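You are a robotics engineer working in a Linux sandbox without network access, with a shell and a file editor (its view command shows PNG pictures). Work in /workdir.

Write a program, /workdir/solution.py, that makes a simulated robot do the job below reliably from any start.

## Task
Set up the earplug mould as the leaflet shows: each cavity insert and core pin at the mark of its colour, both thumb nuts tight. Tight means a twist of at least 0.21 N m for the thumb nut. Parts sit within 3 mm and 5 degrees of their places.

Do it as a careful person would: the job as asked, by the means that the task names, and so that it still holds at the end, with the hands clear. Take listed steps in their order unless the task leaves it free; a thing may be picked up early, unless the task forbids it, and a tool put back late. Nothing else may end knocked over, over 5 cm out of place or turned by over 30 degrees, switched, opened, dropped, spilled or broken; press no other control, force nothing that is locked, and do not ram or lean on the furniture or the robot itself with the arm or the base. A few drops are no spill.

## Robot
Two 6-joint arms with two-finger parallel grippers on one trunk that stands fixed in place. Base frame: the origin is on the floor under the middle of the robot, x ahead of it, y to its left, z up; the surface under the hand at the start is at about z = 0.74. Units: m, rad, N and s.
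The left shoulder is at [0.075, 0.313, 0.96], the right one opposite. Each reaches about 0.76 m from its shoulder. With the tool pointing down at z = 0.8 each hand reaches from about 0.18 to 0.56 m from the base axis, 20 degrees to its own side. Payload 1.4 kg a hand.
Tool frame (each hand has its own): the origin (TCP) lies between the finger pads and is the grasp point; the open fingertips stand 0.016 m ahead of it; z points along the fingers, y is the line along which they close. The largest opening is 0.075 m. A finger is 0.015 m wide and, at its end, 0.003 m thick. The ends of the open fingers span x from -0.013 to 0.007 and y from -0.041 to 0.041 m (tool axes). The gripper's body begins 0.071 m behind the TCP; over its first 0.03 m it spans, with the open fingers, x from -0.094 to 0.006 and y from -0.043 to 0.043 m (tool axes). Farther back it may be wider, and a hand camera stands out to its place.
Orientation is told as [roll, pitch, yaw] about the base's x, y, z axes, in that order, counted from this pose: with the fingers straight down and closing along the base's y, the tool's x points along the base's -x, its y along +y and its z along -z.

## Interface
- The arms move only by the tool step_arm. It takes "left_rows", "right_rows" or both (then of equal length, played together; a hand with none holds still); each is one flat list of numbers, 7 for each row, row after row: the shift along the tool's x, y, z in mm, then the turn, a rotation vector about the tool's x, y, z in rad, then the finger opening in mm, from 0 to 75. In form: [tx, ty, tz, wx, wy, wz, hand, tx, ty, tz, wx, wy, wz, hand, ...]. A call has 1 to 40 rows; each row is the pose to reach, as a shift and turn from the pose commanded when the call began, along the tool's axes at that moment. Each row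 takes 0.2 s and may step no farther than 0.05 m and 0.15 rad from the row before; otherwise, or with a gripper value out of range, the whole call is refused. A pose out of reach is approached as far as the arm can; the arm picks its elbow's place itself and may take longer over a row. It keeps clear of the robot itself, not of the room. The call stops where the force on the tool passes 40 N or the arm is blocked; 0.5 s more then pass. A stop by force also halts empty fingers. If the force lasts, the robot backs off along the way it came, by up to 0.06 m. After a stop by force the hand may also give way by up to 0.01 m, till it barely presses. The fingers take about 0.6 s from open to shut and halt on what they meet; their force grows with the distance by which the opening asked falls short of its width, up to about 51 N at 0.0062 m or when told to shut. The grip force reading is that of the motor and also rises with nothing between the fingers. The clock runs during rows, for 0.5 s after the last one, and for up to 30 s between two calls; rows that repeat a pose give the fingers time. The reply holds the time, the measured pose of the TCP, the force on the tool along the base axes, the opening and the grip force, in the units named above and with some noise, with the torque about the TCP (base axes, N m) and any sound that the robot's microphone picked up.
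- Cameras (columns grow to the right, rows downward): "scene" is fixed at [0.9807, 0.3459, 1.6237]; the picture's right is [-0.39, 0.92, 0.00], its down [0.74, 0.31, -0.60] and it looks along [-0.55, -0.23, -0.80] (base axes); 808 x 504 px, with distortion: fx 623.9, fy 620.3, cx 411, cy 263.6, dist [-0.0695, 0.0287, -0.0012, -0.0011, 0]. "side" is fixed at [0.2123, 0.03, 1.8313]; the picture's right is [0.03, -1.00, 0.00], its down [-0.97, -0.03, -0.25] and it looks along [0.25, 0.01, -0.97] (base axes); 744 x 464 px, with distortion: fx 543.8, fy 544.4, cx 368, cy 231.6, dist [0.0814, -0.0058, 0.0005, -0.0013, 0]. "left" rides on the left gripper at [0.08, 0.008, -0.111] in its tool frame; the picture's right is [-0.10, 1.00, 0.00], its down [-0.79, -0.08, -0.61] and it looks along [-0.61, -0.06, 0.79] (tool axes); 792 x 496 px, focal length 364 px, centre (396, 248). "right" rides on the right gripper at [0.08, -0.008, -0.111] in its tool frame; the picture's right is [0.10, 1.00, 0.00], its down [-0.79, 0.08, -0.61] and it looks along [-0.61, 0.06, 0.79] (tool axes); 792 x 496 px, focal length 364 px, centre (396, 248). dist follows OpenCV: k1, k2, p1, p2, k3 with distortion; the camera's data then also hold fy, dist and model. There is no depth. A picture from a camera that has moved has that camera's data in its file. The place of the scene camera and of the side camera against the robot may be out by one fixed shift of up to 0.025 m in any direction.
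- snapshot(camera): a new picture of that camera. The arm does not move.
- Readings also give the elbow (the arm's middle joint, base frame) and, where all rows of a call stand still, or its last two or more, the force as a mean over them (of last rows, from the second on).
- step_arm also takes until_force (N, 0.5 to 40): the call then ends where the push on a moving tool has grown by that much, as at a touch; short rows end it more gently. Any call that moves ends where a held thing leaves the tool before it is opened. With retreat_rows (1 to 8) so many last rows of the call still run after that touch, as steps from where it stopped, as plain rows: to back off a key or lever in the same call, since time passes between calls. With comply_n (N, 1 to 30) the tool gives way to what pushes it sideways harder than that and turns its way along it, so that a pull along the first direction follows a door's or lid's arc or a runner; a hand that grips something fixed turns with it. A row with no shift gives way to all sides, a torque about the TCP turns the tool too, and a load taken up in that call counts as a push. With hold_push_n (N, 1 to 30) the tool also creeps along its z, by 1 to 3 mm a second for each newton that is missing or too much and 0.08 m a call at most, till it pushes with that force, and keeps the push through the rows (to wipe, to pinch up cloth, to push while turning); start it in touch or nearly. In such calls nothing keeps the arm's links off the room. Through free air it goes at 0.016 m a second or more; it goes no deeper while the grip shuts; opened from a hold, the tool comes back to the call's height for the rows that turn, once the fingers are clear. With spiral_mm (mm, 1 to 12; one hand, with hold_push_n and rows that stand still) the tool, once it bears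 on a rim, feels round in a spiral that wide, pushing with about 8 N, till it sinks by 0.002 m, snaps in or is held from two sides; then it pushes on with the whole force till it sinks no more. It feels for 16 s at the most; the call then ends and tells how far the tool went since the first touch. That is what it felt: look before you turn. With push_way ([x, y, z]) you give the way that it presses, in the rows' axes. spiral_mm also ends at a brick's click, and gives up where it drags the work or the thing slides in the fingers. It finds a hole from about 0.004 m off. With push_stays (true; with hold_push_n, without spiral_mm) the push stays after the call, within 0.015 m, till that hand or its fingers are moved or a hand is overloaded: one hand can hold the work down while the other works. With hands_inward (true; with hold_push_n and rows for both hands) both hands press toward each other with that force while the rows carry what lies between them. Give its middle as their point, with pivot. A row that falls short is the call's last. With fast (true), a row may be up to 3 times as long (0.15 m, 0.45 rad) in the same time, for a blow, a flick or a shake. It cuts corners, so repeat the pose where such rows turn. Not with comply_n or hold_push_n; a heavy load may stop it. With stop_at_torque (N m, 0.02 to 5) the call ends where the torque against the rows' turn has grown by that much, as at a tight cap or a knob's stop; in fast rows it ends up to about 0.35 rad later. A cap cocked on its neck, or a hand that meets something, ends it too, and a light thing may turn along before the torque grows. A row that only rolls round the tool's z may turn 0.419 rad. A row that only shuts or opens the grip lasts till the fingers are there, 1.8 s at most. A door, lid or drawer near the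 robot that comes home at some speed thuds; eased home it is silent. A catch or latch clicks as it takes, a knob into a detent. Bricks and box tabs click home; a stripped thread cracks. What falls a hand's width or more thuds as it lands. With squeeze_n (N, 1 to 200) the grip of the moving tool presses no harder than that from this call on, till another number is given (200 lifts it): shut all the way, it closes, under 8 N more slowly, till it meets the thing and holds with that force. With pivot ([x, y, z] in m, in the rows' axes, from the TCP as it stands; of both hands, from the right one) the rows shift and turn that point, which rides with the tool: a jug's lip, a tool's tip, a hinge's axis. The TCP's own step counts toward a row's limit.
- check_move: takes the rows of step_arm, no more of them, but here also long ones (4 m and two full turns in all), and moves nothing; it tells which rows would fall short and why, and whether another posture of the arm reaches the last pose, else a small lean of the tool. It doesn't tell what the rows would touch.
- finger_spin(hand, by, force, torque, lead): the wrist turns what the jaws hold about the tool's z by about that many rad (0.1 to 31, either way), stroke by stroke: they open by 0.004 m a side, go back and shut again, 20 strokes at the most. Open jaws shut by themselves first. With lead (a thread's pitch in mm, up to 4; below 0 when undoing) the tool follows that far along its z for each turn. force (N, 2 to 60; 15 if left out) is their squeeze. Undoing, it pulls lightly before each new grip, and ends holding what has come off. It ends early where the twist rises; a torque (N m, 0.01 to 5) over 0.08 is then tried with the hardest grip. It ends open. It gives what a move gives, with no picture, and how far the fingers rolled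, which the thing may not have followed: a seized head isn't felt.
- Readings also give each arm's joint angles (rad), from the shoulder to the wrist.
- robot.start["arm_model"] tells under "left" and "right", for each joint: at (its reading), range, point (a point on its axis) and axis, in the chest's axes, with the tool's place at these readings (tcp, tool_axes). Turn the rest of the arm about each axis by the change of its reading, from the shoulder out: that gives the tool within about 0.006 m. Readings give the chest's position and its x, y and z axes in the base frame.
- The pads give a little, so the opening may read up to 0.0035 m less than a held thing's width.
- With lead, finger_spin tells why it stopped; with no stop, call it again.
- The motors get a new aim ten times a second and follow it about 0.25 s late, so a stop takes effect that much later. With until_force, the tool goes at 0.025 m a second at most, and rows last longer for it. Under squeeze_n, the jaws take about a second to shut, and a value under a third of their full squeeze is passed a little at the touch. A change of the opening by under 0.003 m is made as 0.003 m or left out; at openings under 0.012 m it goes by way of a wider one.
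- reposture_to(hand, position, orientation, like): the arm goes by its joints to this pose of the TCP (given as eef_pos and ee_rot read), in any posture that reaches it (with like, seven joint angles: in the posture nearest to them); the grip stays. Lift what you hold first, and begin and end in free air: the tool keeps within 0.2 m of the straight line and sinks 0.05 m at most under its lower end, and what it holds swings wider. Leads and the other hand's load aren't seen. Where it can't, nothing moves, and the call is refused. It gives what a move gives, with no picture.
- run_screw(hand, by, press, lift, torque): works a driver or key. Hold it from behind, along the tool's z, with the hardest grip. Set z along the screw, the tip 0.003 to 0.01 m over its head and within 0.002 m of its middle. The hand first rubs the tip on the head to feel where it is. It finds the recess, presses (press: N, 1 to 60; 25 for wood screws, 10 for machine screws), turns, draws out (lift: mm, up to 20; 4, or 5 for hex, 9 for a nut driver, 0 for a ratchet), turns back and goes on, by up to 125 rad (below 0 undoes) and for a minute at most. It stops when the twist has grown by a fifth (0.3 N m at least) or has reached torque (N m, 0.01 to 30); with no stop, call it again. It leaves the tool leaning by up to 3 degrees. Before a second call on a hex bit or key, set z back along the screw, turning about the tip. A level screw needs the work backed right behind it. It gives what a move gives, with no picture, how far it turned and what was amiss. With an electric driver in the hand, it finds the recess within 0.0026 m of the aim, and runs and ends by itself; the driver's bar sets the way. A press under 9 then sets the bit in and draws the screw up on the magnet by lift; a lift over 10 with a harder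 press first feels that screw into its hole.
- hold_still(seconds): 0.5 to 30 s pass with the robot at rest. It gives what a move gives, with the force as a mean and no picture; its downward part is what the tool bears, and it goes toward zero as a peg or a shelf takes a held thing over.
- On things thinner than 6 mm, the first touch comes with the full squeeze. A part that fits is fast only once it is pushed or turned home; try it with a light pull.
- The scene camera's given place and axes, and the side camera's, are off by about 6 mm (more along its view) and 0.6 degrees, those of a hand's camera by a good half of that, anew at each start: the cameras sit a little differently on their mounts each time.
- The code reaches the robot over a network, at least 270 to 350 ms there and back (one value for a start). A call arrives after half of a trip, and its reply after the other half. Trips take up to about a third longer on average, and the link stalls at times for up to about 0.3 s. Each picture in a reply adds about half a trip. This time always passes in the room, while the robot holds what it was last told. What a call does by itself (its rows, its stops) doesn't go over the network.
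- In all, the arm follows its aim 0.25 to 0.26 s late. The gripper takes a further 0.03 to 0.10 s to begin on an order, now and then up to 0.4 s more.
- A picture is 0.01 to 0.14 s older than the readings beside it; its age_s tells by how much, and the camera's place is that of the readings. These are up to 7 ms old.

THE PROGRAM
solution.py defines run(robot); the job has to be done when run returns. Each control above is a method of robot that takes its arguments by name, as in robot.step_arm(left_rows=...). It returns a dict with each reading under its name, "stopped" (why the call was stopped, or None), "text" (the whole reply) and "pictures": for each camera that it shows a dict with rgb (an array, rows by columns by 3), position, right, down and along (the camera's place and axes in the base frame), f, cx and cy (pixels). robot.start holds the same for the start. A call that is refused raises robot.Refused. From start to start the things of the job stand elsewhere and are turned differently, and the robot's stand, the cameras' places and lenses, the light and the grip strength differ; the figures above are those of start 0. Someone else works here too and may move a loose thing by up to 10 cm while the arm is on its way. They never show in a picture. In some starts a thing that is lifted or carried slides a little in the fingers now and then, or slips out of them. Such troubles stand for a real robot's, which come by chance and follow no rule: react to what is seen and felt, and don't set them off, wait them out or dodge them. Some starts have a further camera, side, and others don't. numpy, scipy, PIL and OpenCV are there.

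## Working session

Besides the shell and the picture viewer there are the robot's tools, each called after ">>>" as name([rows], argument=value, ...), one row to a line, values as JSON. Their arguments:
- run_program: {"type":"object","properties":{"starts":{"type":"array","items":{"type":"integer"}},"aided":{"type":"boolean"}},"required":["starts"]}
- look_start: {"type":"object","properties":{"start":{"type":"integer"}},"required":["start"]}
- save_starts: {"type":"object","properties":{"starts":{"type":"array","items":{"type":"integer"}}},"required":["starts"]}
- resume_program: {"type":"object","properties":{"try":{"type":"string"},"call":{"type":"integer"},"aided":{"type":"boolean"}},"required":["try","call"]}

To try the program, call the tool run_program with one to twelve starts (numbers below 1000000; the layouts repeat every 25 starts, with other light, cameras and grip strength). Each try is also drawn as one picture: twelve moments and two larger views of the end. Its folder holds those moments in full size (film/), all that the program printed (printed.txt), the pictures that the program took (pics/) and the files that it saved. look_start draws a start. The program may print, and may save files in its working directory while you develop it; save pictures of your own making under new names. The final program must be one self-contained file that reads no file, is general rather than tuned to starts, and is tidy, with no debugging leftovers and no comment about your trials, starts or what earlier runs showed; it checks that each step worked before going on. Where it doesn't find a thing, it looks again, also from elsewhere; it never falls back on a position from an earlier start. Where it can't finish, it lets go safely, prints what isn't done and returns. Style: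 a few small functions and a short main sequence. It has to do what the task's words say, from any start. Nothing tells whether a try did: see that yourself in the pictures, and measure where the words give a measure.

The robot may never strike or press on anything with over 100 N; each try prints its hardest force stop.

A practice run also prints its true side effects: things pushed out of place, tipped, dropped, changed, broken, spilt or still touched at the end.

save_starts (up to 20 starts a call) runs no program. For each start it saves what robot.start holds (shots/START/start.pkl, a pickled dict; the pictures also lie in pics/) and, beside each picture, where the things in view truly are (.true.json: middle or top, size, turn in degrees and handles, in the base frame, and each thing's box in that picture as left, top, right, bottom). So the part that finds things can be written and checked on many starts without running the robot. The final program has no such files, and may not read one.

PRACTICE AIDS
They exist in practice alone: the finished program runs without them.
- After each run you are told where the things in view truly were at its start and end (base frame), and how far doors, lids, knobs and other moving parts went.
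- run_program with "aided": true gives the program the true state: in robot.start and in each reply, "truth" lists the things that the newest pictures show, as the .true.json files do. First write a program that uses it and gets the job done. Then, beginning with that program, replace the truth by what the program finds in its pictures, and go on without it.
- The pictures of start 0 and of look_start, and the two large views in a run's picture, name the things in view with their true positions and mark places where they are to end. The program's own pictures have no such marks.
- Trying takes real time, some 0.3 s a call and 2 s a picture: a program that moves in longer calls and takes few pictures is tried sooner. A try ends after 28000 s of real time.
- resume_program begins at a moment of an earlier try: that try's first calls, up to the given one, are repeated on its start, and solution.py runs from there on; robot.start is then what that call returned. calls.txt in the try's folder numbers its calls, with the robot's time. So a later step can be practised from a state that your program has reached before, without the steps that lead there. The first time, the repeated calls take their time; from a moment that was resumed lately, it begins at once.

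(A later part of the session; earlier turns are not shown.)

```bash
cd /workdir; cat src/d_arm.py
```

```text
# ---------------------------------------------------------------- arms

JOINTS = [0, 1, 3, 4, 5, 6]
STIFFNESS = np.array([80, 80, 80, 10, 10, 10.0])  # N m per rad
PLAY = np.array([3.2, 1.0, 0.7, 0.7, 1.8, 0.8]) * 1e-3
LAG = np.array([[-12, -29, -21, -14, -16, -14], [12, 21, 15, 14, 16, 14]]) * 1e-3  # friction, down and up
MARGIN = np.array([0.1, 0.1, 0.3, 0.08, 0.2, 0.08])
WRIST = np.array([0, 0, 0, 1, 1, 1])
OPEN = 0.075
CLEAR = 0.865
JOINT_PACE = np.array([0.07, 0.08, 0.08, 0.12, 0.12, 0.13])
ROW_WEIGHT = np.array([1, 1, 1, 0.2, 0.2, 0.2])
# How the arm differs from its model: joint offsets, joint sag, the tool's shift and turn, and the height.
ERRORS = np.r_[np.zeros(6), 0, 0.03, 0, 0.1, 0.1, 0, np.zeros(7)]
DOUBT = np.r_[0.01, 0.02, 0.02, 0.04, 0.03, 0.05, 0, 0.02, 0.04, 0.1, 0.1, 0, [1.5 * MM] * 3, [0.4 * DEG] * 3, 4 * MM]


class Arm:
    """One arm: its kinematics as the camera corrects them, and moves that allow for friction."""

    def __init__(self, robot, side):
        self.robot, self.side, self.sign = robot, side, 1 if side == "left" else -1
        model, chest = robot.start["arm_model"][side], np.array(robot.start["chest position"])
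        self.zero = np.array(model["at"])[JOINTS]
        self.low, self.high = np.array(model["range"])[JOINTS].T
        self.points = np.array(model["point"])[JOINTS] + chest
        self.axes = unit(np.array(model["axis"])[JOINTS])
        axes = Rotation.from_matrix(np.array(model["tool_axes"]).T).as_matrix()
        self.tool = pose(axes, model["tcp"] + chest)
        self.errors, self.sights = ERRORS.copy(), []
        self.held, self.grasp, self.watched = None, None, None
        self.q, self.gap, self.lag, self.load = self.zero.copy(), OPEN, LAG.copy(), 0.0
        self.take(robot.start)
        self.command = self.chain(self.zero)[0]
        self.mount = inv(self.command) @ camera_pose(robot.start["pictures"][side])

    def chain(self, q):
        """The tool's pose by the nominal model, with each joint's point and axis."""
        T, points, axes = np.eye(4), [], []
        for point, axis, turn in zip(self.points, self.axes, q - self.zero):
            points.append(apply(T, point))
            axes.append(T[:3, :3] @ axis)
            R = rot(axis * turn)
            T = T @ pose(R, point - R @ point)
        return T @ self.tool, np.array(points), np.array(axes)

    def jacobian(self, q, at=None):
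        T, points, axes = self.chain(q)
        return np.c_[np.cross(axes, (T[:3, 3] if at is None else at) - points), axes].T

    def levers(self, q):
        return -self.jacobian(q, apply(self.chain(q)[0], (-0.044, 0, -0.11)))[2]

    def place(self, q):
        """The tool's true pose at these joint angles."""
        e = self.errors
        T = self.chain(q + e[:6] + e[6:12] * self.levers(q))[0] @ pose(rot(e[15:18]), e[12:15])
        return shifted(T, e[18] * Z)

    @property
    def T(self):
        return self.place(self.q)

    def solve(self, T, q=None, loose=False):
        """Joint angles that put the tool at T, or None; loose gives up the turn for the place."""
        low, high = self.low + MARGIN, self.high - MARGIN
        if q is None:
            q = self.zero * [0, 1, 1, 1, 1, 0]
            q[0] = self.axes[0, 2] * self.bearing(T[:3, 3])
        weight = ROW_WEIGHT ** (2 if loose else 1)
        for _ in range(25):
            miss = offset(T, self.place(q)) * weight
            if norm(miss) < 5e-5:
                return q
            J = self.jacobian(q) * weight[:, None]
            step = np.linalg.solve(J.T @ J + 2e-5 * np.eye(6), J.T @ miss)
            J[:, (q <= low) & (step < 0) | (q >= high) & (step > 0)] = 0
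            step = np.linalg.solve(J.T @ J + 2e-5 * np.eye(6), J.T @ miss)
            q = np.clip(q + step / max(1, np.abs(step).max() / 0.5), low, high)
            if np.abs(step).max() < 1e-5:
                break
        return q if loose else None

    def bearing(self, point):
        """The heading from the shoulder to a point."""
        return heading(point - self.points[0])

    def reaches(self, T, rise=0.0):
        """Whether the tool can be at T, and higher by rise, with the hand clear of the robot's base."""
        hand = apply(T, [self.mount[:3, 3], (-0.094, 0, -0.085), (0, 0, 0)])
        if np.any((hand[:, 0] < 0.205) & (hand[:, 2] < 0.9)):
            return False
        q = self.solve(T)
        return q is not None and self.solve(shifted(T, Z * rise), q) is not None

    def take(self, reply):
        """Take over the readings of a reply."""
        self.reply = reply
        q = np.array(reply[self.side + "_joint angles"])[JOINTS]
        read = pose(Rotation.from_euler("xyz", reply[self.side + "_ee_rot"]).as_matrix() @ DOWN,
                    reply[self.side + "_eef_pos"])
        weight = np.array([4, 4, 4, 1, 1, 1]) / 4e-4
        J = self.jacobian(q) * weight[:, None]
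        q += np.linalg.solve(J.T @ J + np.eye(6) / 5e-4 ** 2, J.T @ (offset(read, self.chain(q)[0]) * weight))
        self.q = np.clip(self.q, q - PLAY, q + PLAY)
        self.opening = reply[self.side + "_finger_gap"]

    def send(self, aims):
        """Play rows of joint aims."""
        poses = [self.command]
        for aim in aims:
            T = self.chain(np.clip(aim, self.low + 0.01, self.high - 0.01))[0]
            last, step = poses[-1], offset(T, poses[-1])
            count = int(max(norm(step[:3]) / 0.045, norm(step[3:]) / 0.14)) + 1
            poses += [nudged(last, step * (i + 1) / count) for i in range(count)]
        for first in range(1, len(poses), 40):
            part = poses[first:first + 40]
            rows = [inv(self.command) @ T for T in part]
            flat = [float(v) for D in rows for v in (*D[:3, 3] / MM, *rotvec(D[:3, :3]), self.gap / MM)]
            self.take(self.robot.step_arm(**{self.side + "_rows": flat}))
            self.command = part[-1]
            trouble = self.reply["stopped"]
            if trouble:
                self.command = self.chain(self.q)[0]
            elif "out of reach" in self.reply["text"]:
                trouble = "fell short"
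            elif self.has_lost():
                trouble = "lost its load"
            if trouble:
                log("STOP", trouble, self.opening, self.T[:3, 3], [k + str(v) for k, v in self.reply.items() if "reach" in k or "sound" in k])
                raise Mishap(f"the {self.side} arm {trouble}")

    def has_lost(self):
        return self.held is not None and self.opening < self.held.width - 7 * MM

    def recover(self):
        """After a mishap: ease off, open unless a part is carried, rise, and set a command that is known exactly."""
        with suppress(Mishap):
            self.relax()
        if self.held is None or self.has_lost():
            self.held, self.load = None, 0.0
            self.grip(max(self.gap, min(self.opening + 0.008, OPEN)))
        with suppress(Mishap):
            self.follow(self.climb(self.q, CLEAR), free=False)
        command = self.chain(np.clip(self.q, self.low + MARGIN, self.high - MARGIN))[0]
        turn = Rotation.from_matrix(command[:3, :3] @ DOWN).as_euler("xyz")
        with suppress(self.robot.Refused):
            self.take(self.robot.reposture_to(hand=self.side, position=command[:3, 3].tolist(),
                                              orientation=turn.tolist(), like=self.reply[self.side + "_joint angles"]))
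            self.command = command

    def aims(self, path, force=(0, 0, 0), twist=0.0):
        """The aims that draw the joints along a path against friction, with a force and a twist to spare."""
        wrench = np.r_[force + self.load * Z, twist * Z]
        aims, at, way = [], self.q.copy(), np.zeros(6)
        for q in path:
            moves = np.abs(q - at) > 1.5e-3
            way, at = np.where(moves, np.sign(q - at), way), np.where(moves, q, at)
            lag = np.where(way > 0, self.lag[1], np.where(way < 0, self.lag[0], self.lag.mean(axis=0)))
            aims.append(q + lag + self.jacobian(q).T @ wrench / STIFFNESS)
        return aims, way

    def path(self, T, pace, start=None):
        """Joint angles along the straight way to T, pace metres to a row; None if out of reach."""
        q = self.q if start is None else start
        origin = self.place(q)
        step = offset(T, origin)
        count = int(max(norm(step[:3]), norm(step[3:]) * 0.2) / pace) + 1
        path = []
        for i in range(count):
            q = self.solve(nudged(origin, step * (i + 1) / count), q)
            if q is None:
                return None
            path.append(q)
        return path

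    def follow(self, path, force=(0, 0, 0), free=True, rest=3):
        aims, way = self.aims(path, force)
        before = self.q
        self.send(aims + aims[-1:] * rest)
        if free:
            for j in np.flatnonzero(way * (path[-1] - before) > 4e-3):
                self.lag[int(way[j] > 0), j] += 0.2 * np.clip(path[-1][j] - self.q[j], -0.008, 0.008)

    def move(self, T, pace=0.008, **options):
        path = self.path(T, pace)
        if path is None:
            raise Mishap("a pose is out of reach")
        self.follow(path, **options)

    def raised(self, q, z):
        at = self.place(q)
        return q if at[2, 3] >= z else self.solve(shifted(at, Z * (z - at[2, 3])), q, loose=True)

    def climb(self, q, floor):
        """Joint angles along the way straight up to a height."""
        return [self.raised(q, z) for z in np.arange(floor, self.place(q)[2, 3], -0.015)[::-1]] or [q]

    def travel(self, T, floor=CLEAR):
        """Go up to a clear height, across by the joints, and down to T or as near to it as the arm gets."""
        goal = self.solve(T)
        goal = self.solve(T, loose=True) if goal is None else goal
        up, down = self.climb(self.q, floor), self.climb(goal, floor)[::-1]
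        count = int(np.max(np.abs(down[0] - up[-1]) / JOINT_PACE)) + 1
        across = [self.raised(q, floor) for q in np.linspace(up[-1], down[0], count + 1)[1:]]
        self.follow(up + across + down + [goal], free=False)

    def settle(self, T, within=0.7 * MM, tries=4):
        for _ in range(tries):
            self.move(T)
            if norm(offset(T, self.T) * ROW_WEIGHT / [1, 1, 2, 4, 4, 4]) < within:
                break

    def trim(self, T, point, span=0.0):
        """Flick the wrist until the shoulder alone would lower a point of the tool to where it is at T.

        The wrist sticks and slips in finer steps than the big joints; span is the lever on which the yaw counts.
        """
        extra, last = np.zeros(6), np.zeros(6)
        for count in range(12):
            at = apply(self.T, point)
            J = self.jacobian(self.q, at)[[0, 1, 2, 5]] * [0, 1, 0, 1, 1, 1] * [[1], [1], [1], [span]]
            step = np.linalg.pinv(J) @ np.r_[apply(T, point) - at, offset(T, self.T)[5] * span] * WRIST
            miss = np.abs(step) * norm(J, axis=0)
            if norm(miss) < (0.2 + 0.03 * count) * MM:
                break
            way = np.sign(step) * (miss > 0.15 * MM)
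            extra += np.where(way * last > 0, 3.5e-3, 0) - np.where(way * last < 0, 3e-3, 0)
            last = np.where(way, way, last)
            rest = self.resting() + step * np.abs(way)
            self.send([rest + way * (0.6 * np.ptp(self.lag, axis=0) + extra + 0.4 * np.abs(step)), rest, rest])
        log("   trim", count, miss[3:] * 1000)

    def dip(self, depth):
        """Lower the tool by the shoulder alone, so that the other joints stay as they are."""
        turn = -depth / self.jacobian(self.q)[2, 1] * np.eye(6)[1]
        self.follow([self.q + turn * share for share in np.linspace(0.2, 1, 5)], free=False)

    def bear(self, T, forces):
        """Strain toward T, with one of these forces to spare in each row."""
        path = [self.solve(T, self.q, loose=True)]
        self.send([self.aims(path, force)[0][0] for force in forces])

    def grip(self, gap, squeeze=200):
        self.gap = gap
        self.take(self.robot.step_arm(**{self.side + "_rows": [0, 0, 0, 0, 0, 0, gap / MM] * 3}, squeeze_n=squeeze))

    def pinch(self, part, squeeze=200):
        """Shut the fingers on a part, and make sure by their opening that they have it."""
        gap = self.gap
        self.grip(0, squeeze)
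        log("  gripped", self.opening)
        if abs(self.opening + 1.3 * MM - part.width) > 2.7 * MM:
            self.grip(max(gap, min(part.width + 0.01, OPEN)))
            raise Mishap(f"the fingers missed the {part.name}")

    def let_go(self, gap, rise):
        self.relax()
        self.grip(gap)
        self.held, self.load = None, 0.0
        self.move(shifted(self.T, Z * rise), 0.005)

    def look(self):
        picture = Picture(self.robot.snapshot(camera=self.side)["pictures"][self.side], self.T @ self.mount)
        picture.hidden = picture.covered([apply(self.T, solid) for solid in finger_solids(self.opening)])
        return picture

    def find_fingers(self):
        """Correct the camera's place on the hand by the fingers in its picture."""
        fit = fit_fingers(self.look(), self.T, self.opening)
        if fit.share() > 0.8:
            self.mount = inv(fit.T) @ self.T @ self.mount
        return fit.share() > 0.8

    def resting(self):
        return self.aims([self.q])[0][0]

    def relax(self):
        """Stop pressing on whatever the tool touches."""
        self.send([self.resting()] * 3)

    def park(self):
        self.travel(pose(facing(0), (0.27, 0.4 * self.sign, 0.95)))

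    def learn(self, fit, plate, z):
        """Correct the kinematics by all sights so far of plates that lie level and still; gives the plate's pose."""
        seen = inv(self.T) @ fit.T
        blur = max(1, (norm(seen[:3, 3] - self.mount[:3, 3]) / 0.22) ** 2) * (0.85 / fit.share()) ** 2
        self.sights.append((self.q, seen, z, blur, self.watched is plate))
        self.watched = plate

        def misfit(change):
            self.errors = ERRORS + change * DOUBT
            misses, before = [change], None
            for q, seen, z, blur, same in self.sights:
                T = self.place(q) @ seen
                misses.append(np.r_[(T[2, 3] - z) / (0.8 * MM), T[:2, 2] / (0.3 * DEG)] / blur)
                if same:
                    misses.append(offset(T, before[0])[[0, 1, 5]] / [MM, MM, 0.35 * DEG] / np.hypot(blur, before[1]))
                before = T, blur
            return np.concatenate(misses)

        start = (self.errors - ERRORS) / np.maximum(DOUBT, 1e-9)
        change = least_squares(misfit, start, loss="soft_l1", f_scale=2, xtol=1e-2, max_nfev=15).x
        self.errors = ERRORS + change * DOUBT
        log("   learn", len(self.sights), round(blur, 1), misfit(change)[-6:], self.errors[:6] * 1000)
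        return self.T @ seen


class Mishap(Exception):
    """A step that has gone wrong."""


def camera_pose(data):
    axes = Rotation.from_matrix(np.array([data["right"], data["down"], data["along"]]).T)
    return pose(axes.as_matrix(), data["position"])
```

```bash
cd /workdir; cat src/e_mould.py src/f_tow.py
```

```text
# ---------------------------------------------------------------- the mould and the search for things

VIEWS = [(0.36, 0.25, 5), (0.43, 0.22, 20), (0.38, 0.08, 5), (0.34, 0.44, 5), (0.24, 0.25, 5), (0.24, 0.05, 5),
         (0.43, 0.38, 20), (0.43, 0.06, 20)]
BOLSTER_TOP = TABLE + 0.026


def views(arm):
    """Pictures of the arm's side of the bench from one place after another."""
    for x, y, lean in VIEWS:
        T = pointing(arm, np.array([x, y * arm.sign, 0.95]), lean)
        if T is not None:
            arm.travel(T)
            yield arm.look()


def pointing(arm, point, least_lean, distance=0.0, turn=0.0, rise=0.0):
    """The most upright tool pose in easy reach whose fingertips point at a point from a distance, or None."""
    outward = arm.bearing(point)
    for lean, yaw in itertools.product(range(least_lean, 50, 5), (outward + turn, outward + turn / 2)):
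        R = facing(yaw, lean * DEG)
        T = pose(R, point - R[:, 2] * (TIP + distance))
        if arm.reaches(shifted(T, 0.015 * level(outward)), rise) and arm.reaches(T):
            return T
    return None


class Mould:
    """The bolster with what has been put on it; T is the pose of its uppermost plate, and z is its height."""

    def __init__(self):
        self.T, self.trust, self.plate, self.z, self.bodies = None, None, BOLSTER, BOLSTER_TOP, []

    def add(self, part, place):
        self.bodies.append(part.body + place)
        self.plate = self.plate.bearing(*place[:2] / MM, (place[2] + part.height) / MM, part.width / 2 / MM,
                                        part.top_rings)

    def cover(self):
        self.T, self.plate, self.z, self.bodies = self.T @ pose(p=LID_SEAT), SEATED_LID, self.z + LID_SEAT[2], []

    def posts(self):
        """Upright cylinders (x, y, top, radius) that cover the mould."""
        body = [(x, y, 0, 0.017) for x in np.linspace(-0.09, 0.09, 13) for y in (-0.019, 0.017)]
        return [np.r_[apply(self.T, post[:3]), post[3]] for post in body + self.plate.posts]

    def levelled(self, T):
        return pose(rot(heading(T[:3, 0]) * Z), [*T[:2, 3], self.z])

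    def see(self, arm, picture):
        """Find the mould in a picture; the arm learns from the sight."""
        fit = find_plate(picture, self.plate, self.z, self.T)
        if fit is None or not on_bench(fit.T[:3, 3]):
            return False
        T = arm.learn(fit, self.plate, self.z)
        picture.camera = arm.T @ arm.mount
        trust = trusted(np.array([3, 3, 0.7]) * MM, np.array([0.2, 0.2, 2]) * DEG)
        fit = fit_edges(picture, self.plate, self.levelled(T), trust, (3, 2, 2))
        self.T, self.trust = fit.T, fit.trust
        return True

    def track(self, picture):
        """Follow the mould in a picture that shows only a little of it."""
        anchor = trusted(np.array([1, 1, 2 * MM]), np.array([0.7 * DEG, 0.7 * DEG, 1]))
        guess = nudged(self.T, np.linalg.solve(self.trust + anchor, anchor @ offset(self.levelled(self.T), self.T)))
        for reaches in (4, 3, 2, 2), (10, 6, 4, 2, 2):
            fit = fit_edges(picture, self.plate, guess, self.trust + anchor, reaches)
            log("   track", (offset(fit.T, self.T) * U6), round(fit.share(), 2), fit.agrees.sum())
            if fit.share() > 0.5 and fit.agrees.sum() > 20:
                self.T, self.trust = fit.T, fit.trust
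                return True
        return False

    def visit(self, arm, distance, turn=0.0, place=(0, 0, 0)):
        """Look at a place of the mould from a distance; True if the mould is seen."""
        T = pointing(arm, apply(self.T, place), 10, distance, turn)
        if T is None:
            return False
        arm.travel(T)
        return self.see(arm, look_holding(arm) if arm.held else arm.look())

    def overview(self, arm):
        """Look at the mould, and search for it if it is not where it was."""
        if not (any(self.visit(arm, *view) for view in ((0.11, 0), (0.12, 0.6), (0.12, -0.6), (0.18, 0)))
                or any(self.see(arm, picture) for picture in views(arm))):
            raise Mishap("the mould is not to be seen")


def make_way(arms, arm):
    """Park the other arm."""
    for other in arms:
        if other is not arm and other.T[1, 3] * other.sign < 0.37:
            other.park()


def calibrate(arms, mould):
    """Learn the first arm's errors from its fingers and from the bolster, seen from several sides."""
    arm, fingers = arms[0], False
    make_way(arms, arm)
    arm.sights, arm.watched = [], None
    for _ in views(arm):
        fingers = fingers or arm.find_fingers()
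        if fingers and mould.see(arm, arm.look()):
            break
    else:
        raise Mishap("the bolster is not to be seen")
    if sum(mould.visit(arm, *view) for view in ((0.18, 0), (0.13, 0.7), (0.13, -0.7), (0.11, 0))) < 2:
        raise Mishap("the bolster is hard to see")


# ---------------------------------------------------------------- drawing the bolster within reach

FRONT, ASIDE = 0.3, -0.06  # where on the bench both arms get at all of the mould
TRAIL = 0.18  # the bolster pivots so far behind the stud that is pulled
COLLAR = 0.005


def stretch(arms, T):
    """How far the arms must stretch to a bolster at T, as a share of what they can do with upright tools."""
    def farthest(arm, points):
        return norm((apply(T, points) - arm.points[0])[:, :2], axis=1).max()

    return max(farthest(arms[0], [X * x for x in ROW.values()]) / 0.54, farthest(arms[1], STUDS) / 0.462)


def trail(T, stud, goal):
    """The poses that the bolster passes as one stud is pulled straight to a goal."""
    start = apply(T, stud)
    pivot, poses = start - np.sign(stud[0]) * T[:3, 0] * TRAIL, []
    for place in np.linspace(start, [*goal, start[2]], int(norm(goal - start[:2]) / 0.008) + 2):
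        pivot = place + unit(pivot - place) * TRAIL
        R = rot(heading((place - pivot) * stud[0]) * Z)
        poses.append(pose(R, place - R @ stud))
    return poses


def next_tow(T):
    """The stud to pull and its goal; the bolster is brought out and turned in stages, to keep it off the trays."""
    near, far = sorted(STUDS, key=lambda stud: apply(T, stud)[0])
    front, back = apply(T, near), apply(T, far)
    angle = heading(back - front)
    if front[0] > FRONT + 0.04:
        return near, np.array([FRONT - 0.01, T[1, 3]])
    if abs(angle) < 20 * DEG:
        return near, np.array([FRONT - 0.01, back[1] - 0.09])
    if abs(angle) < 55 * DEG:
        return far, (front + norm(back - front) * level(np.copysign(72 * DEG, angle)))[:2]
    way = np.sign(ASIDE - T[1, 3])
    return max(STUDS, key=lambda stud: way * apply(T, stud)[1]), np.array([FRONT, ASIDE + way * 0.088])


def on_collar(T, stud, turn, lean):
    """The tool pose that holds a stud's collar, turned against the bolster by turn."""
    R = facing(heading(T[:3, 0]) + turn, lean * DEG)
    return pose(R, apply(T, stud) + Z * COLLAR - R[:, 2] * TIP)


def plan_tow(arms, poses, stud):
    start = apply(poses[0], stud)
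    arms = sorted(arms, key=lambda arm: norm(start - arm.points[0]))
    for lean, arm, aside in itertools.product(range(5, 45, 5), arms, (0, 25, -25, 50, -50, 75, -75)):
        outward = unit((start - arm.points[0]) * [1, 1, 0])
        turn = heading(outward) + aside * DEG - heading(poses[0][:3, 0])
        tools = [on_collar(T, stud, turn, lean) for T in [poses[-1], *poses[::4]]]
        if all(arm.reaches(shifted(T, 0.02 * outward), 0.06) and arm.reaches(T) for T in tools):
            return arm, turn, lean
    raise Mishap("the bolster is out of reach")


def pull(arm, mould, tools):
    """Draw the bolster through these tool poses with as much force as it needs, taking some of its weight."""
    force, grasp = 6 * unit((tools[-1] - tools[0])[:3, 3]), inv(arm.T) @ mould.T
    stages = [tools[first:first + 4] for first in range(1, len(tools), 4)]
    for index, stage in enumerate(stages + [tools[-1:]] * 6):
        arm.follow([arm.solve(T, arm.q, loose=True) for T in stage], force + 7 * Z, free=False, rest=1)
        mould.T = mould.levelled(arm.T @ grasp)
        behind = (stage[-1] - arm.T)[:3, 3] * [1, 1, 0]
        force = force + 130 * behind
        log("  tow", force, behind * 1000, (stage[-1] - arm.T)[2, 3] * 1000)
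        if norm(behind) > 0.06 or norm(force) > 25 or (index >= len(stages) - 1 and behind @ unit(force) < 0.012):
            break


def tow(arms, mould):
    """Pull the bolster over the bench by the collar of one stud."""
    stud, goal = next_tow(mould.T)
    arm, turn, lean = plan_tow(arms, trail(mould.T, stud, goal), stud)
    if arm is not arms[1]:
        make_way(arms, arm)
        mould.overview(arm)
    planned = mould.T
    arm.gap = 0.042
    arm.travel(shifted(on_collar(mould.T, stud, turn, lean), Z * 0.055))
    if mould.track(arm.look()) and norm(offset(mould.T, planned)[:3]) < 0.01:
        tools = [on_collar(T, stud, turn, lean) for T in trail(mould.T, stud, goal)]
        arm.settle(tools[0], 1.5 * MM)
        arm.grip(0)
        log('collar', arm.opening)
        if abs(arm.opening - 0.02) < 0.004:
            for watcher in arms:
                watcher.watched = None
            pull(arm, mould, tools)
        arm.let_go(0.042, 0.05)


def bring_near(arms, mould):
    for _ in range(8):
        make_way(arms, arms[1])
        mould.overview(arms[1])
        if stretch(arms, mould.T) < 1:
            return
        tow(arms, mould)
    raise Mishap("the bolster could not be drawn within reach")
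```

```bash
cd /workdir; cat src/g_parts.py
```

```text
# ---------------------------------------------------------------- taking up the round parts

TURNS = np.array([0, 25, -25, 50, -50, 70, -70, 90, -90]) * DEG
# Points on a finger and on the underside of the hand, in tool axes.
FINGER_SKIN = np.array([(x, y, z) for z, back, front, thick in ((16, -5, 5, 3.6), (6, -13, 6, 4.5), (-4, -22, 7, 5.5),
                                                                (-14, -30, 8, 7), (-30, -40, 10, 16))
                        for x in np.linspace(back, front, 6) for y in (0, thick)]) * MM
HAND_SKIN = np.array([(x, y, z) for x, z in ((-60, -60), (-94, -71), (-94, -101), (70, -85), (97, -98), (111, -116))
                      for y in np.linspace(-40, 40, 5)]) * MM


class Seat:
    """Where a part goes on the mould's uppermost plate.

    Counted up from that place, the part is a close fit from the height entry down, and the hand leaves it
    at the height rest. The fingers lean by lean degrees or more, so that the camera sees past them.
    """

    def __init__(self, part, place, entry, lean=0, rest=0.0):
        self.part, self.place, self.entry, self.lean, self.rest = part, np.array(place), entry, lean, rest
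        self.tries = 0


def slant(grasp):
    """How far the fingers lean forward when the part that they hold so stands upright."""
    return np.arctan2(-grasp[0, 2], -grasp[2, 2])


def clearance(T, gap, posts):
    """How near the hand comes to the bench or to upright cylinders (x, y, top, radius)."""
    fingers = [apply(T, (FINGER_SKIN + Y * gap / 2) * [1, side, 1]) for side in (-1, 1)]
    hand = apply(T, HAND_SKIN)
    points, posts = np.vstack(fingers + [hand])[:, None], np.array(posts)
    apart = np.maximum(norm(points[..., :2] - posts[:, :2], axis=2) - posts[:, 3], points[..., 2] - posts[:, 2])
    return min(apart.min(), hand[:, 2].min() - TABLE - 0.016)


def roomiest(arm, tools, gap, posts, rise, rank=lambda T: 0):
    """The first of these tool poses that is in reach and has room for the hand; None if none is in reach."""
    def order(T):
        room = clearance(T, gap, posts)
        return room < 0, rank(T) * (room >= 0), -min(room, 5 * MM)

    for T in sorted(tools, key=order):
        if arm.reaches(shifted(T, 0.012 * level(arm.bearing(T[:3, 3]))), rise) and arm.reaches(T):
            return T
    return None


def neighbours(picture, mould, point=None):
    """Upright cylinders that cover the mould and all coloured things but the one at point."""
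    spots = [picture.on_level(blob.mean(axis=0), TABLE + 0.026) for c in HUES for blob in picture.blobs(c, 40)]
    if point is not None:
        own = picture.on_level(picture.project(point), TABLE + 0.026)
        spots = [spot for spot in spots if norm(spot - own) > 0.014]
    return [np.r_[spot[:2], TABLE + 0.042, 0.012] for spot in spots] + mould.posts()


def pinching(part, T, R):
    """The tool pose, turned nearly by R, that pinches a part at pose T square to its axis."""
    R = swing(R[:, 1], R[:, 1] - T[:3, 2] * (T[:3, 2] @ R[:, 1])) @ R
    tip = apply(T, part.pinch) + R[:, 2] * 0.004
    return pose(R, tip + Z * max(part.lowest(T) + 0.004 - tip[2], 0) - R[:, 2] * TIP)


def least_slant(arm, mould, seat):
    """How far the fingers must lean to get to a seat."""
    tip = apply(mould.T, seat.place + seat.part.pinch - Z * 0.004)
    T = pointing(arm, tip + 0.015 * level(arm.bearing(tip)), seat.lean, rise=0.07)
    if T is None:
        raise Mishap(f"the place of the {seat.part.name} is out of reach")
    return angle_between(T[:3, 2], -Z)


def plan_grip(arm, mould, seat, T, posts):
    """The tool pose for taking up a part at T that comes nearest to suiting its seat; None if it is out of reach."""
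    part, outward, least = seat.part, arm.bearing(T[:3, 3]), least_slant(arm, mould, seat)

    def unhandy(tool):
        held = slant(inv(tool) @ T)
        return round(max(max(least, 25 * DEG * (T[0, 3] > 0.52)) - held, held - 42 * DEG, 0) / (5 * DEG))

    axes = [facing(outward + turn, lean * DEG) for turn in np.roll(TURNS, 2 - 2 * seat.tries)
            for lean in sorted(range(-45, 46, 5), key=abs)]
    tools = [pinching(part, T, R) for R in axes if abs(R[:, 1] @ T[:3, 2]) < 0.35]
    tool = roomiest(arm, tools, part.width + 0.014, posts, 0.055, unhandy)
    if tool is not None: log("  plan", part.name, T[:3, 3] * 1000, T[:3, 2], 'clear', round(clearance(tool, part.width + 0.014, posts) * 1000, 1), 'turn', round(wrap(heading(-tool[:3, 0]) - outward) / DEG), 'slant', round(slant(inv(tool) @ T) / DEG), tool[:3, 2])
    return tool


def loose_parts(picture, mould, part, likely=np.eye(3)):
    """The poses of such parts on the bench or on top of the mould, but for those that have been fitted."""
    picture = picture.without([apply(mould.T, body) for body in mould.bodies])
    return find_rounds(picture, part, likely, [TABLE + 0.004, mould.z])


def hover(arm, mould, seat, T, picture):
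    """Go over a part that a picture shows at T and look again; gives its pose and a grip, or None."""
    part, posts = seat.part, []
    for _ in range(3):
        posts = [post for post in posts if norm(post[:2] - T[:2, 3]) > 0.03]
        posts += neighbours(picture, mould, apply(T, part.middle))
        tool = plan_grip(arm, mould, seat, T, posts)
        if tool is None:
            break
        arm.gap = part.width + 0.014
        arm.travel(shifted(tool, Z * 0.045))
        picture, planned = arm.look(), T
        found = loose_parts(picture, mould, part, T[:3, :3])
        if not found:
            break
        T = min(found, key=lambda seen: norm(offset(seen, planned)[:3]))
        if norm(offset(T, planned)[:3]) < 0.02 and angle_between(T[:3, 2], planned[:3, 2]) < 10 * DEG:
            return T, tool
    return None


def take_up(arm, part, T, tool):
    """Close in on a part from above, looking on the way, and lift it."""
    R = tool[:3, :3]
    for height, doubt in (0.033, 9 * MM), (0.016, 3 * MM), (0, 0.4 * MM):
        arm.move(shifted(pinching(part, T, R), Z * height), 0.005)
        picture = arm.look()
        fit = fit_round(picture, part.loose(T), T, by_sight(picture, T, doubt, 0.5 * DEG))
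        log("  near", part.name, fit.T[:3, 3] * 1000, fit.T[:3, 2], round(fit.share(), 2))
        if fit.share() < 0.45:
            raise Mishap(f"the {part.name} is not between the fingers")
        T = fit.T
    if norm(offset(arm.T, pinching(part, T, R))[:3]) > 1.5 * MM:
        arm.settle(pinching(part, T, R), 1.2 * MM)
    arm.pinch(part)
    grasp = inv(arm.T) @ T
    axis, pinch = unit(grasp[:3, 2] * [1, 0, 1]), apply(grasp, part.pinch) * [1, 0, 1]
    arm.held, arm.grasp = part, pose(swing(Z, axis), pinch - axis * part.pinch[2])
    arm.move(shifted(arm.T, Z * 0.04), 0.004)
    look_holding(arm, doubt=2 * MM)


def fetch(arms, mould, seat):
    """Search the bench for a part and take it up."""
    for arm in arms:
        make_way(arms, arm)
        for picture in views(arm):
            for T in loose_parts(picture, mould, seat.part):
                plan = hover(arm, mould, seat, T, picture)
                if plan:
                    return take_up(arm, seat.part, *plan)
    raise Mishap(f"the {seat.part.name} is not to be seen within reach")


def put_down(arm, mould):
    """Set the held part on the bare bench, as upright as the hand can, or else with its top away from the middle."""
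    part, lean = arm.held, slant(arm.grasp)
    arm.travel(pose(facing(0), (0.27, 0.34 * arm.sign, 0.93)))
    posts, tools = neighbours(look_holding(arm), mould, apply(arm.T @ arm.grasp, part.middle)), []
    for share, x, y in itertools.product((1, 0.8, 0.6, 0), (0.3, 0.27), (0.33, 0.39, 0.27)):
        T = pose(facing(np.copysign(np.pi / 2, lean) * arm.sign, share * np.clip(lean, -45 * DEG, 45 * DEG)))
        tools.append(shifted(T, [x, y * arm.sign, TABLE - min(part.lowest(T @ arm.grasp), T[2, 2] * TIP - 0.004)]))
    tool = roomiest(arm, tools, min(part.width + 0.014, OPEN), posts, 0.05)
    if tool is None:
        raise Mishap(f"there is no place to put the {part.name} down")
    log("  put down", tool[:3, 3] * 1000, tool[:3, 2], (tool @ arm.grasp)[:3, 2])
    arm.travel(shifted(tool, Z * 0.03))
    arm.move(shifted(tool, -Z * MM), 0.003)
    arm.let_go(min(part.width + 0.014, OPEN), 0.05)


# ---------------------------------------------------------------- setting them in

def look_holding(arm, depth=-1.0, doubt=0.4 * MM):
    """A picture, from which the held part's place between the fingers is renewed."""
    picture, expected, part = arm.look(), arm.T @ arm.grasp, arm.held.sunk(depth)
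    pinch = trusted(np.array([9, 0.5, 9]) * MM, np.array([0.5, 12, 0.5]) * DEG, arm.T[:3, :3])
    fit = fit_edges(picture, part, expected, pinch + by_sight(picture, expected, doubt, 0.5 * DEG), (3, 2, 2))
    for turn in (0.5 * DEG, 12 * DEG):
        if fit.share() < 0.78:
            trust = pinch + by_sight(picture, expected, 4 * MM, turn)
            start = None if part is LID else fit_patch(picture, part, expected, trust, (16, 8, 5, 3)).T
            slid = fit_edges(picture, part, expected, trust, (12, 8, 5, 3, 2) if part is LID else (3, 2, 2), start)
            log("   loose", round(fit.share(), 2), round(slid.share(), 2))
            fit = slid if slid.share() > fit.share() + 0.15 else fit
    log("   held", offset(inv(arm.T) @ fit.T, arm.grasp) * U6, round(fit.share(), 2))
    picture.hide([apply(fit.T, arm.held.body)])
    arm.grasp = inv(arm.T) @ fit.T
    return picture


def over_seat(arm, mould, place, R=None):
    """The tool pose, nearly turned by R, that stands the held part at a place of the mould."""
    R = mould.T[:3, :3] @ arm.grasp[:3, :3].T if R is None else swing(R @ arm.grasp[:3, 2], mould.T[:3, 2]) @ R
    return pose(R, apply(mould.T, place) - R @ arm.grasp[:3, 3])


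def standing(arm, mould, place):
    """Where the held part's foot is, counted from a place of the mould."""
    return apply(inv(mould.T) @ arm.T, arm.grasp[:3, 3]) - place


def watch(arm, mould, place):
    """Look at the held part and the mould; gives where the part stands against its place."""
    if not mould.track(look_holding(arm, -standing(arm, mould, np.zeros(3))[2])):
        log("lost track")
    log("  at", standing(arm, mould, place) * 1000)
    return standing(arm, mould, place)


def in_view(arm, mould, T):
    """How many of the mould's edge points the camera would see past the fingers at T."""
    eye = T @ arm.mount
    rays = apply(inv(eye) @ mould.T, mould.plate.edges(apply(inv(mould.T), eye[:3, 3]))[0][:, :3])
    x, y = rays[:, 0] / rays[:, 2], rays[:, 1] / rays[:, 2]
    return np.sum((y > -0.65) & (y < np.abs(x) - 0.2))


def approach(arm, mould, place, height):
    """Bring the held part to a height over its place; gives the tool's axes for that."""
    outward = arm.bearing(apply(mould.T, place))
    tools = [over_seat(arm, mould, place, facing(outward + turn * DEG, slant(arm.grasp))) for turn in range(-100, 101, 10)]
    tools.sort(key=lambda T: abs(wrap(heading(-T[:3, 0]) - outward)) * 20 - min(in_view(arm, mould, T), 130))
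    T = roomiest(arm, tools, arm.held.width + 0.007, mould.posts(), height + 0.03)
    if T is None:
        raise Mishap(f"the place of the {arm.held.name} is out of reach")
    R = T[:3, :3]
    log("  place", 'clear', clearance(T, arm.held.width + 0.007, mould.posts()), 'turn', wrap(heading(-R[:, 0]) - outward) / DEG, 'view', in_view(arm, mould, T), 'slant', slant(arm.grasp) / DEG)
    aloft = over_seat(arm, mould, place * [0.5, 0.5, 1] + Z * (height + 0.045), R)
    arm.travel(shifted(aloft, 0.025 * level(heading(-R[:, 0]))))
    if not mould.see(arm, look_holding(arm)):
        mould.overview(arm)
    arm.travel(over_seat(arm, mould, place + Z * height, R), 0.85)
    return R


def touch_down(arm, mould, mouth, R):
    """Stand the held part on the mouth of its hole."""
    for height in (7 * MM, 3 * MM):
        arm.move(over_seat(arm, mould, mouth + Z * height, R), 0.003)
        watch(arm, mould, mouth)
    arm.trim(over_seat(arm, mould, mouth, R), arm.grasp[:3, 3])
    arm.dip(max(standing(arm, mould, mouth)[2], 0) + 6 * MM)
    watch(arm, mould, mouth)
    log("  touch", standing(arm, mould, mouth)[2] * 1000)


def seek(arm, mould, mouth, spread):
    """Slide the held part about on the rim of its hole; True once it has dropped in."""
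    effort = 1.5
    for count in range(10):
        at = standing(arm, mould, mouth)
        log("   seek", at * 1000, round(effort, 1))
        if at[2] < -4 * MM or norm(at[:2]) > 3.5 * MM:
            break
        goal = level(2.4 * count) * spread * count ** 0.5
        way = unit((goal - at) * [1, 1, 0])
        shove = mould.T[:3, :3] @ way * effort
        arm.bear(shifted(arm.T, -Z * 2 * MM), [shove * share - Z * 2.5 for share in (0.4, 0.7, 0.85, 1, 1)])
        short = (goal - standing(arm, mould, mouth)) @ way + 0.5 * MM
        effort = np.clip(effort + 300 * np.clip(short, -2 * MM, 2 * MM), 0.5, 4)
    return standing(arm, mould, mouth)[2] < -4 * MM


def work_down(arm, mould, place, R):
    """Press the held part down its close fit, swaying it so that it does not bind; True once it is home."""
    home = over_seat(arm, mould, place - Z * 2 * MM, R)
    arm.follow(arm.path(home, 0.002) or [arm.q], free=False)
    for count in range(10):
        before = standing(arm, mould, place)[2]
        sway = level(1.1 * count) * min(3 + count, 6)
        arm.bear(home, [sway * np.sin(turn * np.pi / 4) - Z * min(2 + count, 7) for turn in range(1, 9)])
        height = standing(arm, mould, place)[2]
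        log("   down", before * 1000, height * 1000)
        if height < 3.5 * MM and before - height < 0.4 * MM:
            return True
    return False


def is_home(arm, mould, place):
    """Whether the held part is seen to stand upright at its place."""
    at = watch(arm, mould, place)
    return norm(at[:2]) < 4 * MM and at[2] < 4 * MM and angle_between((arm.T @ arm.grasp)[:3, 2], Z) < 9 * DEG


def set_in(arm, mould, seat):
    """Lower the held part into its seat."""
    mouth, rest = seat.place + Z * seat.entry, seat.place + Z * seat.rest
    R = approach(arm, mould, rest, seat.entry - seat.rest + 0.02)
    for attempt in range(4):
        watch(arm, mould, rest)
        touch_down(arm, mould, mouth, R)
        if (seek(arm, mould, mouth, (0.4 + 0.15 * attempt) * MM) and work_down(arm, mould, rest, R)
                and is_home(arm, mould, rest)):
            return
        arm.move(shifted(arm.T, Z * (0.015 - standing(arm, mould, mouth)[2])), 0.003)
    raise Mishap(f"the {seat.part.name} does not go in")


def height_seen(arm, mould, seat):
    """How high over its place a part is seen to stand in its seat; None if it is not in it."""
    picture, part = arm.look(), seat.part
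    column = np.vstack([part.body + seat.place, part.body + seat.place + Z * seat.entry])
    mould.track(picture.without([apply(mould.T, column)]))
    trust = trusted(np.array([0.35, 0.35, 2.5]) * MM, 0.8 * DEG)
    fits = [fit_edges(picture, part.sunk(-place[2]), mould.T @ pose(p=place), trust, (4, 3, 2, 2))
            for place in seat.place + np.arange(0, seat.entry + 3 * MM, 2.5 * MM)[:, None] * Z]
    fit = max(fits, key=Fit.share)
    at = apply(inv(mould.T), fit.T[:3, 3]) - seat.place
    log(" seated", at * 1000, round(fit.share(), 2), round(picture.tinted(part, fit.T), 2))
    return at[2] if fit.share() > 0.55 and picture.tinted(part, fit.T) > 0.2 and norm(at[:2]) < 2 * MM else None


def check_seated(arm, mould, seat, rest):
    height = height_seen(arm, mould, seat)
    if height is None or height > rest + 2 * MM:
        raise Mishap(f"the {seat.part.name} is not down in its place")


def left_in(arms, mould, seat):
    """How high an earlier try has left a part in its seat; None if it is not in it."""
    seat.tries += 1
    if seat.tries == 1 or holder(arms):
        return None
    make_way(arms, arms[0])
    mould.visit(arms[0], 0.12)
    mould.visit(arms[0], 0.075, place=seat.place * [1, 1, 0])
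    return height_seen(arms[0], mould, seat)


def holder(arms):
    return next((arm for arm in arms if arm.held), None)


def handy_hold(arms, mould, seat):
    """The arm that holds a part so that it can go to its seat; if need be it is put down and taken anew."""
    if holder(arms) and seat.tries % 3 == 0:
        put_down(holder(arms), mould)
    for _ in range(4):
        if not holder(arms):
            fetch(arms, mould, seat)
        arm = holder(arms)
        if least_slant(arm, mould, seat) - 12 * DEG < slant(arm.grasp) < 57 * DEG:
            return arm
        put_down(arm, mould)
    raise Mishap(f"the {seat.part.name} cannot be taken the right way up")


def seat_part(arms, mould, seat):
    """Get a round part into its seat, from wherever it is."""
    height, arm, part = left_in(arms, mould, seat), arms[0], seat.part
    if height is not None:
        if height < seat.rest + 2 * MM:
            return
        T = mould.T @ pose(p=seat.place + Z * height)
        tool = plan_grip(arm, mould, seat, T, mould.posts())
        if tool is None:
            raise Mishap(f"the {part.name} sticks out of reach")
        arm.gap = part.width + 0.014
        arm.travel(shifted(tool, Z * 0.045))
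        take_up(arm, part, T, tool)
    arm = handy_hold(arms, mould, seat)
    set_in(arm, mould, seat)
    arm.let_go(part.width + 0.007, 0.04)
    check_seated(arm, mould, seat, seat.rest)


def fit_part(arms, mould, seat):
    seat_part(arms, mould, seat)
    mould.add(seat.part, seat.place)
```

```bash
cd /workdir; cat src/h_lid.py src/i_nuts.py src/z_main.py exp/full.py dev/build.sh dev/devtools.py exp/e14.py
```

```text
# ---------------------------------------------------------------- the lid

def find_lid(arm):
    """The pose of the lid, on the rails of its tray or lower down."""
    for picture in views(arm):
        fit = find_plate(picture, LID, TABLE + 0.024)
        if fit and on_bench(fit.T[:3, 3]):
            return fit.T
    raise Mishap("the lid is not to be seen")


def lid_hold(arm, mould, lid):
    """The tool's pose against the lid, across its middle, with which the arm can take it and lay it on the mould."""
    outward = arm.bearing(lid[:3, 3])
    for roll, lean, turn in itertools.product(range(0, 24, 3), (0, 10, -10, 20), (0, np.pi)):
        R = facing(turn, lean * DEG, np.sign(np.sin(outward - heading(lid[:3, 0]) - turn)) * roll * DEG)
        hold = pose(R, -Z * min(0.015 - 0.0003 * roll, max(lid[2, 3] - TABLE - 0.004, 0.007)) - R[:, 2] * TIP)
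        if (arm.reaches(shifted(lid @ hold, 0.008 * level(outward)), 0.04) and arm.reaches(lid @ hold)
                and arm.reaches(mould.T @ pose(p=LID_SEAT) @ hold, 0.06)):
            return hold
    raise Mishap("the lid is out of reach")


def take_lid(arm, mould, lid):
    hold, arm.gap = lid_hold(arm, mould, lid), OPEN
    log("lid", lid[:3, 3] * 1000, heading(lid[:3, 0]) / DEG, lid[:3, 2], rotvec(hold[:3, :3] @ DOWN) / DEG)
    arm.travel(shifted(lid @ hold, Z * 0.04))
    fit = find_plate(arm.look(), LID, lid[2, 3], lid)
    if fit is None or norm(offset(fit.T, lid)[:3]) > 0.02:
        raise Mishap("the lid is no longer where it was")
    log("  near lid", fit.T[:3, 3] * 1000, fit.T[:3, 2], round(fit.share(), 2))
    arm.move(shifted(fit.T @ hold, Z * 0.017), 0.005)
    fit = fit_edges(arm.look(), LID, fit.T, fit.trust, (5, 3, 2, 2))
    log("  near lid", fit.T[:3, 3] * 1000, fit.T[:3, 2], round(fit.share(), 2))
    arm.settle(fit.T @ hold, 1.5 * MM)
    arm.pinch(LID)
    arm.held, arm.grasp, arm.load = LID, inv(arm.T) @ fit.T, 2.9
    look_holding(arm)
    arm.move(shifted(arm.T, Z * 0.035), 0.004)
    look_holding(arm)


def lay_lid(arm, mould, seat):
    arm.travel(over_seat(arm, mould, seat.place + [0, 0.07, 0.06]))
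    if not mould.see(arm, look_holding(arm)):
        mould.overview(arm)
    mouth = seat.place + Z * seat.entry
    for _ in range(4):
        arm.move(over_seat(arm, mould, mouth + [0, 0.045, 0.012]), 0.005)
        watch(arm, mould, seat.place)
        arm.move(over_seat(arm, mould, mouth + Z * 0.005), 0.003)
        arm.trim(over_seat(arm, mould, mouth), arm.grasp[:3, 3], 0.088)
        arm.dip(max(standing(arm, mould, mouth)[2], 0) + 8 * MM)
        if seek(arm, mould, mouth, 0.5 * MM) and work_down(arm, mould, seat.place, None):
            arm.let_go(OPEN, 0.05)
            return check_seated(arm, mould, seat, 0)
        arm.move(shifted(arm.T, Z * (0.012 - standing(arm, mould, mouth)[2])), 0.003)
    raise Mishap("the lid does not go down over the studs")


def fit_lid(arms, mould, seat):
    height, arm = left_in(arms, mould, seat), arms[0]
    if height is None and not arm.held:
        make_way(arms, arm)
        mould.overview(arm)
        take_lid(arm, mould, find_lid(arm))
    elif height is not None and height > 2 * MM:
        take_lid(arm, mould, mould.T @ pose(p=seat.place + Z * height))
    if arm.held:
        lay_lid(arm, mould, seat)
    mould.cover()


# ---------------------------------------------------------------- the thumb nuts

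STROKE = 1.6
TWIST = 0.42  # N m at the wrist, which reads up to 0.1 N m more than the nut gets
WIND_UP = 0.085


def on_nut(arm, nut, yaw):
    """The upright tool pose that has a nut's knurl in the middle of the pads."""
    R = facing(arm.bearing(nut) + yaw)
    return pose(R, nut + Z * (0.004 + TIP) + R[:, 0] * 0.003)


def turning(arm, nut, yaw):
    """Joint angles that turn the tool about a nut to a yaw."""
    start, path = wrap(heading(-arm.T[:3, 0]) - arm.bearing(nut)), [arm.q]
    for turn in np.linspace(start, yaw, int(abs(yaw - start) / 0.13) + 2)[1:]:
        path.append(arm.solve(on_nut(arm, nut, turn), path[-1], loose=True))
    return path[1:]


def stroke(arm, nut):
    """Turn a nut on by half a turn with a light grip; False if it resists on the way."""
    arm.pinch(NUT, 25)
    for yaw in np.linspace(STROKE, -STROKE, 9)[1:]:
        aims = arm.aims(turning(arm, nut, yaw))[0]
        arm.send(aims + aims[-1:])
        twist = (aims[-1][5] - arm.q[5] - arm.lag[1, 5]) * STIFFNESS[5]
        log("   twist", round(twist, 2), round(arm.opening * 1000, 1))
        if twist > 0.22:
            return False
    return True


def tighten(arm):
    """Lean on the nut with the hardest grip; True once it has borne the twist, False if it runs on."""
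    arm.relax()
    arm.pinch(NUT)
    borne = []
    for _ in range(10):
        before = arm.q[5]
        arm.send([arm.resting() + WIND_UP * np.eye(6)[5]] * 3)
        twist = arm.reply[arm.side + "_wrist_torque"][2]
        log("   tighten", round((arm.q[5] - before) * 1000, 1), twist)
        borne = borne + [twist] if twist > TWIST and arm.q[5] - before < WIND_UP / 4 else []
        if len(borne) == 3:
            print(f"thumb nut tight: the wrist reads {np.mean(borne):.2f} N m")
            return True
        if twist < 0.15:
            break
    return False


def screw_down(arm, mould, seat):
    """Run a nut that stands on its stud down to the lid, and tighten it."""
    arm.gap = 0.044
    arm.travel(shifted(on_nut(arm, apply(mould.T, seat.place), STROKE), Z * 0.035))
    for _ in range(24):
        height = height_seen(arm, mould, seat)
        if height is None:
            raise Mishap("the thumb nut is not on its stud")
        nut = apply(mould.T, seat.place + Z * height)
        miss = norm(offset(on_nut(arm, nut, STROKE), arm.T)[:3])
        if miss > 1.5 * MM:
            arm.settle(on_nut(arm, nut, STROKE), MM, 2)
        if miss > 0.01:
            continue
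        if (not stroke(arm, nut) or height < MM) and tighten(arm):
            arm.let_go(0.044, 0.04)
            return check_seated(arm, mould, seat, 0)
        arm.relax()
        arm.grip(0.044)
        arm.follow(turning(arm, nut, STROKE), free=False, rest=2)
    raise Mishap("the thumb nut does not come tight")


def fit_nut(arms, mould, seat):
    seat_part(arms, mould, seat)
    make_way(arms, arms[0])
    screw_down(arms[0], mould, seat)
    mould.add(NUT, seat.place)


# ---------------------------------------------------------------- the job

def steps(arms, mould):
    """The steps of the leaflet, in its order; the first arm that a step is given takes the lead in it."""
    left, right = arms, arms[::-1]
    yield "finding the bolster with the right hand", partial(calibrate, right, mould)
    yield "finding the bolster with the left hand", partial(calibrate, left, mould)
    yield "bolster", partial(bring_near, left, mould)
    for c, part in INSERTS.items():
        yield part.name, partial(fit_part, left, mould, Seat(part, (ROW[c], -0.002, -0.012), 0.012, lean=10))
    yield "lid", partial(fit_lid, right, mould, Seat(LID, LID_SEAT, 0.024))
    for number, stud in zip(("first", "second"), STUDS):
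        yield number + " thumb nut", partial(fit_nut, right, mould, Seat(NUT, stud * X, 0.014, rest=0.007))
    for c, part in PINS.items():
        yield part.name, partial(fit_part, left, mould, Seat(part, (ROW[c], -0.006, -0.022), 0.021, lean=25))
    yield "nozzle", partial(fit_part, right, mould, Seat(NOZZLE, (0, 0.017, -0.0088), 0.0088, lean=25))


def persist(step, arms):
    """Do a step, and after a mishap try it again."""
    for _ in range(6):
        try:
            step()
            return True
        except Mishap as mishap:
            print("trouble:", mishap)
            log("TROUBLE", mishap)
            for arm in arms:
                arm.recover()
    return False


def run(robot):
    arms, mould = [Arm(robot, side) for side in ("left", "right")], Mould()
    work = list(steps(arms, mould))
    while work and persist(work[0][1], arms):
        work.pop(0)
    for arm in arms:
        persist(lambda: arm.held and put_down(arm, mould), arms)
        persist(arm.park, arms)
    print("not done: " + ", ".join(name for name, _ in work) if work else "the mould is set up")
_persist = persist
def persist(step, arms):
    robot = arms[0].robot
    if hasattr(step, 'func'):
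        log("STEP", step.func.__name__, step.args[2].part.name if len(step.args) > 2 else '', 'call', robot._n - 1)
        checkpoint(robot, 'c%d' % (robot._n - 1), arms, step.args[1], quiet=True)
    return _persist(step, arms)
_run = run
def run(robot):
    try: _run(robot)
    finally: save()
#!/bin/bash
# build.sh [experiment.py]
cd /workdir
cat src/*.py > solution.py
if [ -n "$1" ]; then cat dev/devtools.py "$1" >> solution.py; fi
python3 -c "import ast;ast.parse(open('/workdir/solution.py').read())"


# ---- development only
import pickle, time
np.set_printoptions(precision=2, suppress=True, linewidth=170)
U6 = np.r_[[1000] * 3, [57.3] * 3]
SHOTS, MOVES, LOG = [], [], []
def log(*a):
    LOG.append(f"[{len(SHOTS) - 1}] " + " ".join(str(x) for x in a))
_look = Arm.look
def look_logged(self):
    p = _look(self)
    p.info = dict(side=self.side, T=self.T, camera=p.camera, opening=self.opening, time=self.reply["time"], q=self.q, n=len(SHOTS),
                  call=self.robot._n - 1, grasp=self.grasp, held=getattr(self.held, 'name', None), mould=None if not MOULD else (MOULD[0].T, MOULD[0].plate.__dict__, MOULD[0].trust))
    SHOTS.append(p.info)
    return p
Arm.look = look_logged
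MOULD = []
_minit = Mould.__init__
def minit(self):
    _minit(self); MOULD[:] = [self]
Mould.__init__ = minit
_follow = Arm.follow
def follow_logged(self, path, force=(0, 0, 0), free=True, **k):
    before, lag = self.q.copy(), self.lag.copy()
    aims, way = self.aims(path, force)
    _follow(self, path, force, free, **k)
    MOVES.append(dict(side=self.side, before=before, path=np.array(path), aim=aims[-1], way=way, q=self.q.copy(), free=free, force=force, lag=lag,
                      motor=np.array(self.reply[self.side + "_joint angles"])[JOINTS], levers=self.levers(self.q), held=getattr(self.held, 'name', None)))
Arm.follow = follow_logged
def save():
    pickle.dump(SHOTS, open('shots.pkl', 'wb')); pickle.dump(MOVES, open('moves.pkl', 'wb')); open('log.txt', 'w').write("\n".join(LOG) + "\n")
def checkpoint(robot, name, arms, mould, quiet=False):
    state = dict(arms=[{k: getattr(v, 'name', v) if k in ('held',) else v for k, v in a.__dict__.items() if k not in ('robot', 'watched')} for a in arms],
                 mould={k: v.__dict__ if k == 'plate' else v for k, v in mould.__dict__.items()})
    pickle.dump(state, open(name + '.pkl', 'wb'))
    if not quiet: print('CHECKPOINT', name, 'call', robot._n - 1)
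def restore(robot, path):
    st = pickle.load(open(path, 'rb')); named = {p.name: p for p in [*INSERTS.values(), *PINS.values(), NUT, NOZZLE, LID, BOLSTER]}
    arms = []
    for d in st['arms']:
        a = Arm.__new__(Arm); a.__dict__.update(d); a.robot, a.watched, a.held = robot, None, named.get(d['held']); arms.append(a)
    m = Mould(); m.__dict__.update(st['mould']); m.plate = Plate.__new__(Plate); m.plate.__dict__.update(st['mould']['plate'])
    return arms, m
_send = Arm.send
WATCH = []
def send(self, aims):
    _send(self, aims)
    if WATCH:
        t = self.robot.snapshot(camera='scene').get('truth') or []
        t = t.get('things', t) if isinstance(t, dict) else t
        nuts = [(round(x['yaw'], 1), x['centre']) for x in t if x['name'] == 'thumb nut' and x['centre'][0] > 0.4]
        b = [x['yaw'] for x in t if 'lid' in x['name']]
        log('      true', nuts, b, 'yaw %.1f' % (heading(-self.T[:3, 0]) / DEG), 'open %.1f' % (self.opening * 1000), self.T[:3, 3] * 1000, self.reply['right_wrist_torque'], self.reply['right_ft_force'])
Arm.send = send
_tighten = tighten
def tighten(arm):
    WATCH[:] = [1] * bool(arm.T[2, 3] < 0.8155 + 0.1)
    try: return _tighten(arm)
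    finally: WATCH[:] = []
def run(robot):
    try:
        arms, mould = restore(robot, '/workdir/runs/039_start30/c405.pkl')
        list(steps(arms, mould))[9][1]()
    finally: save()
```

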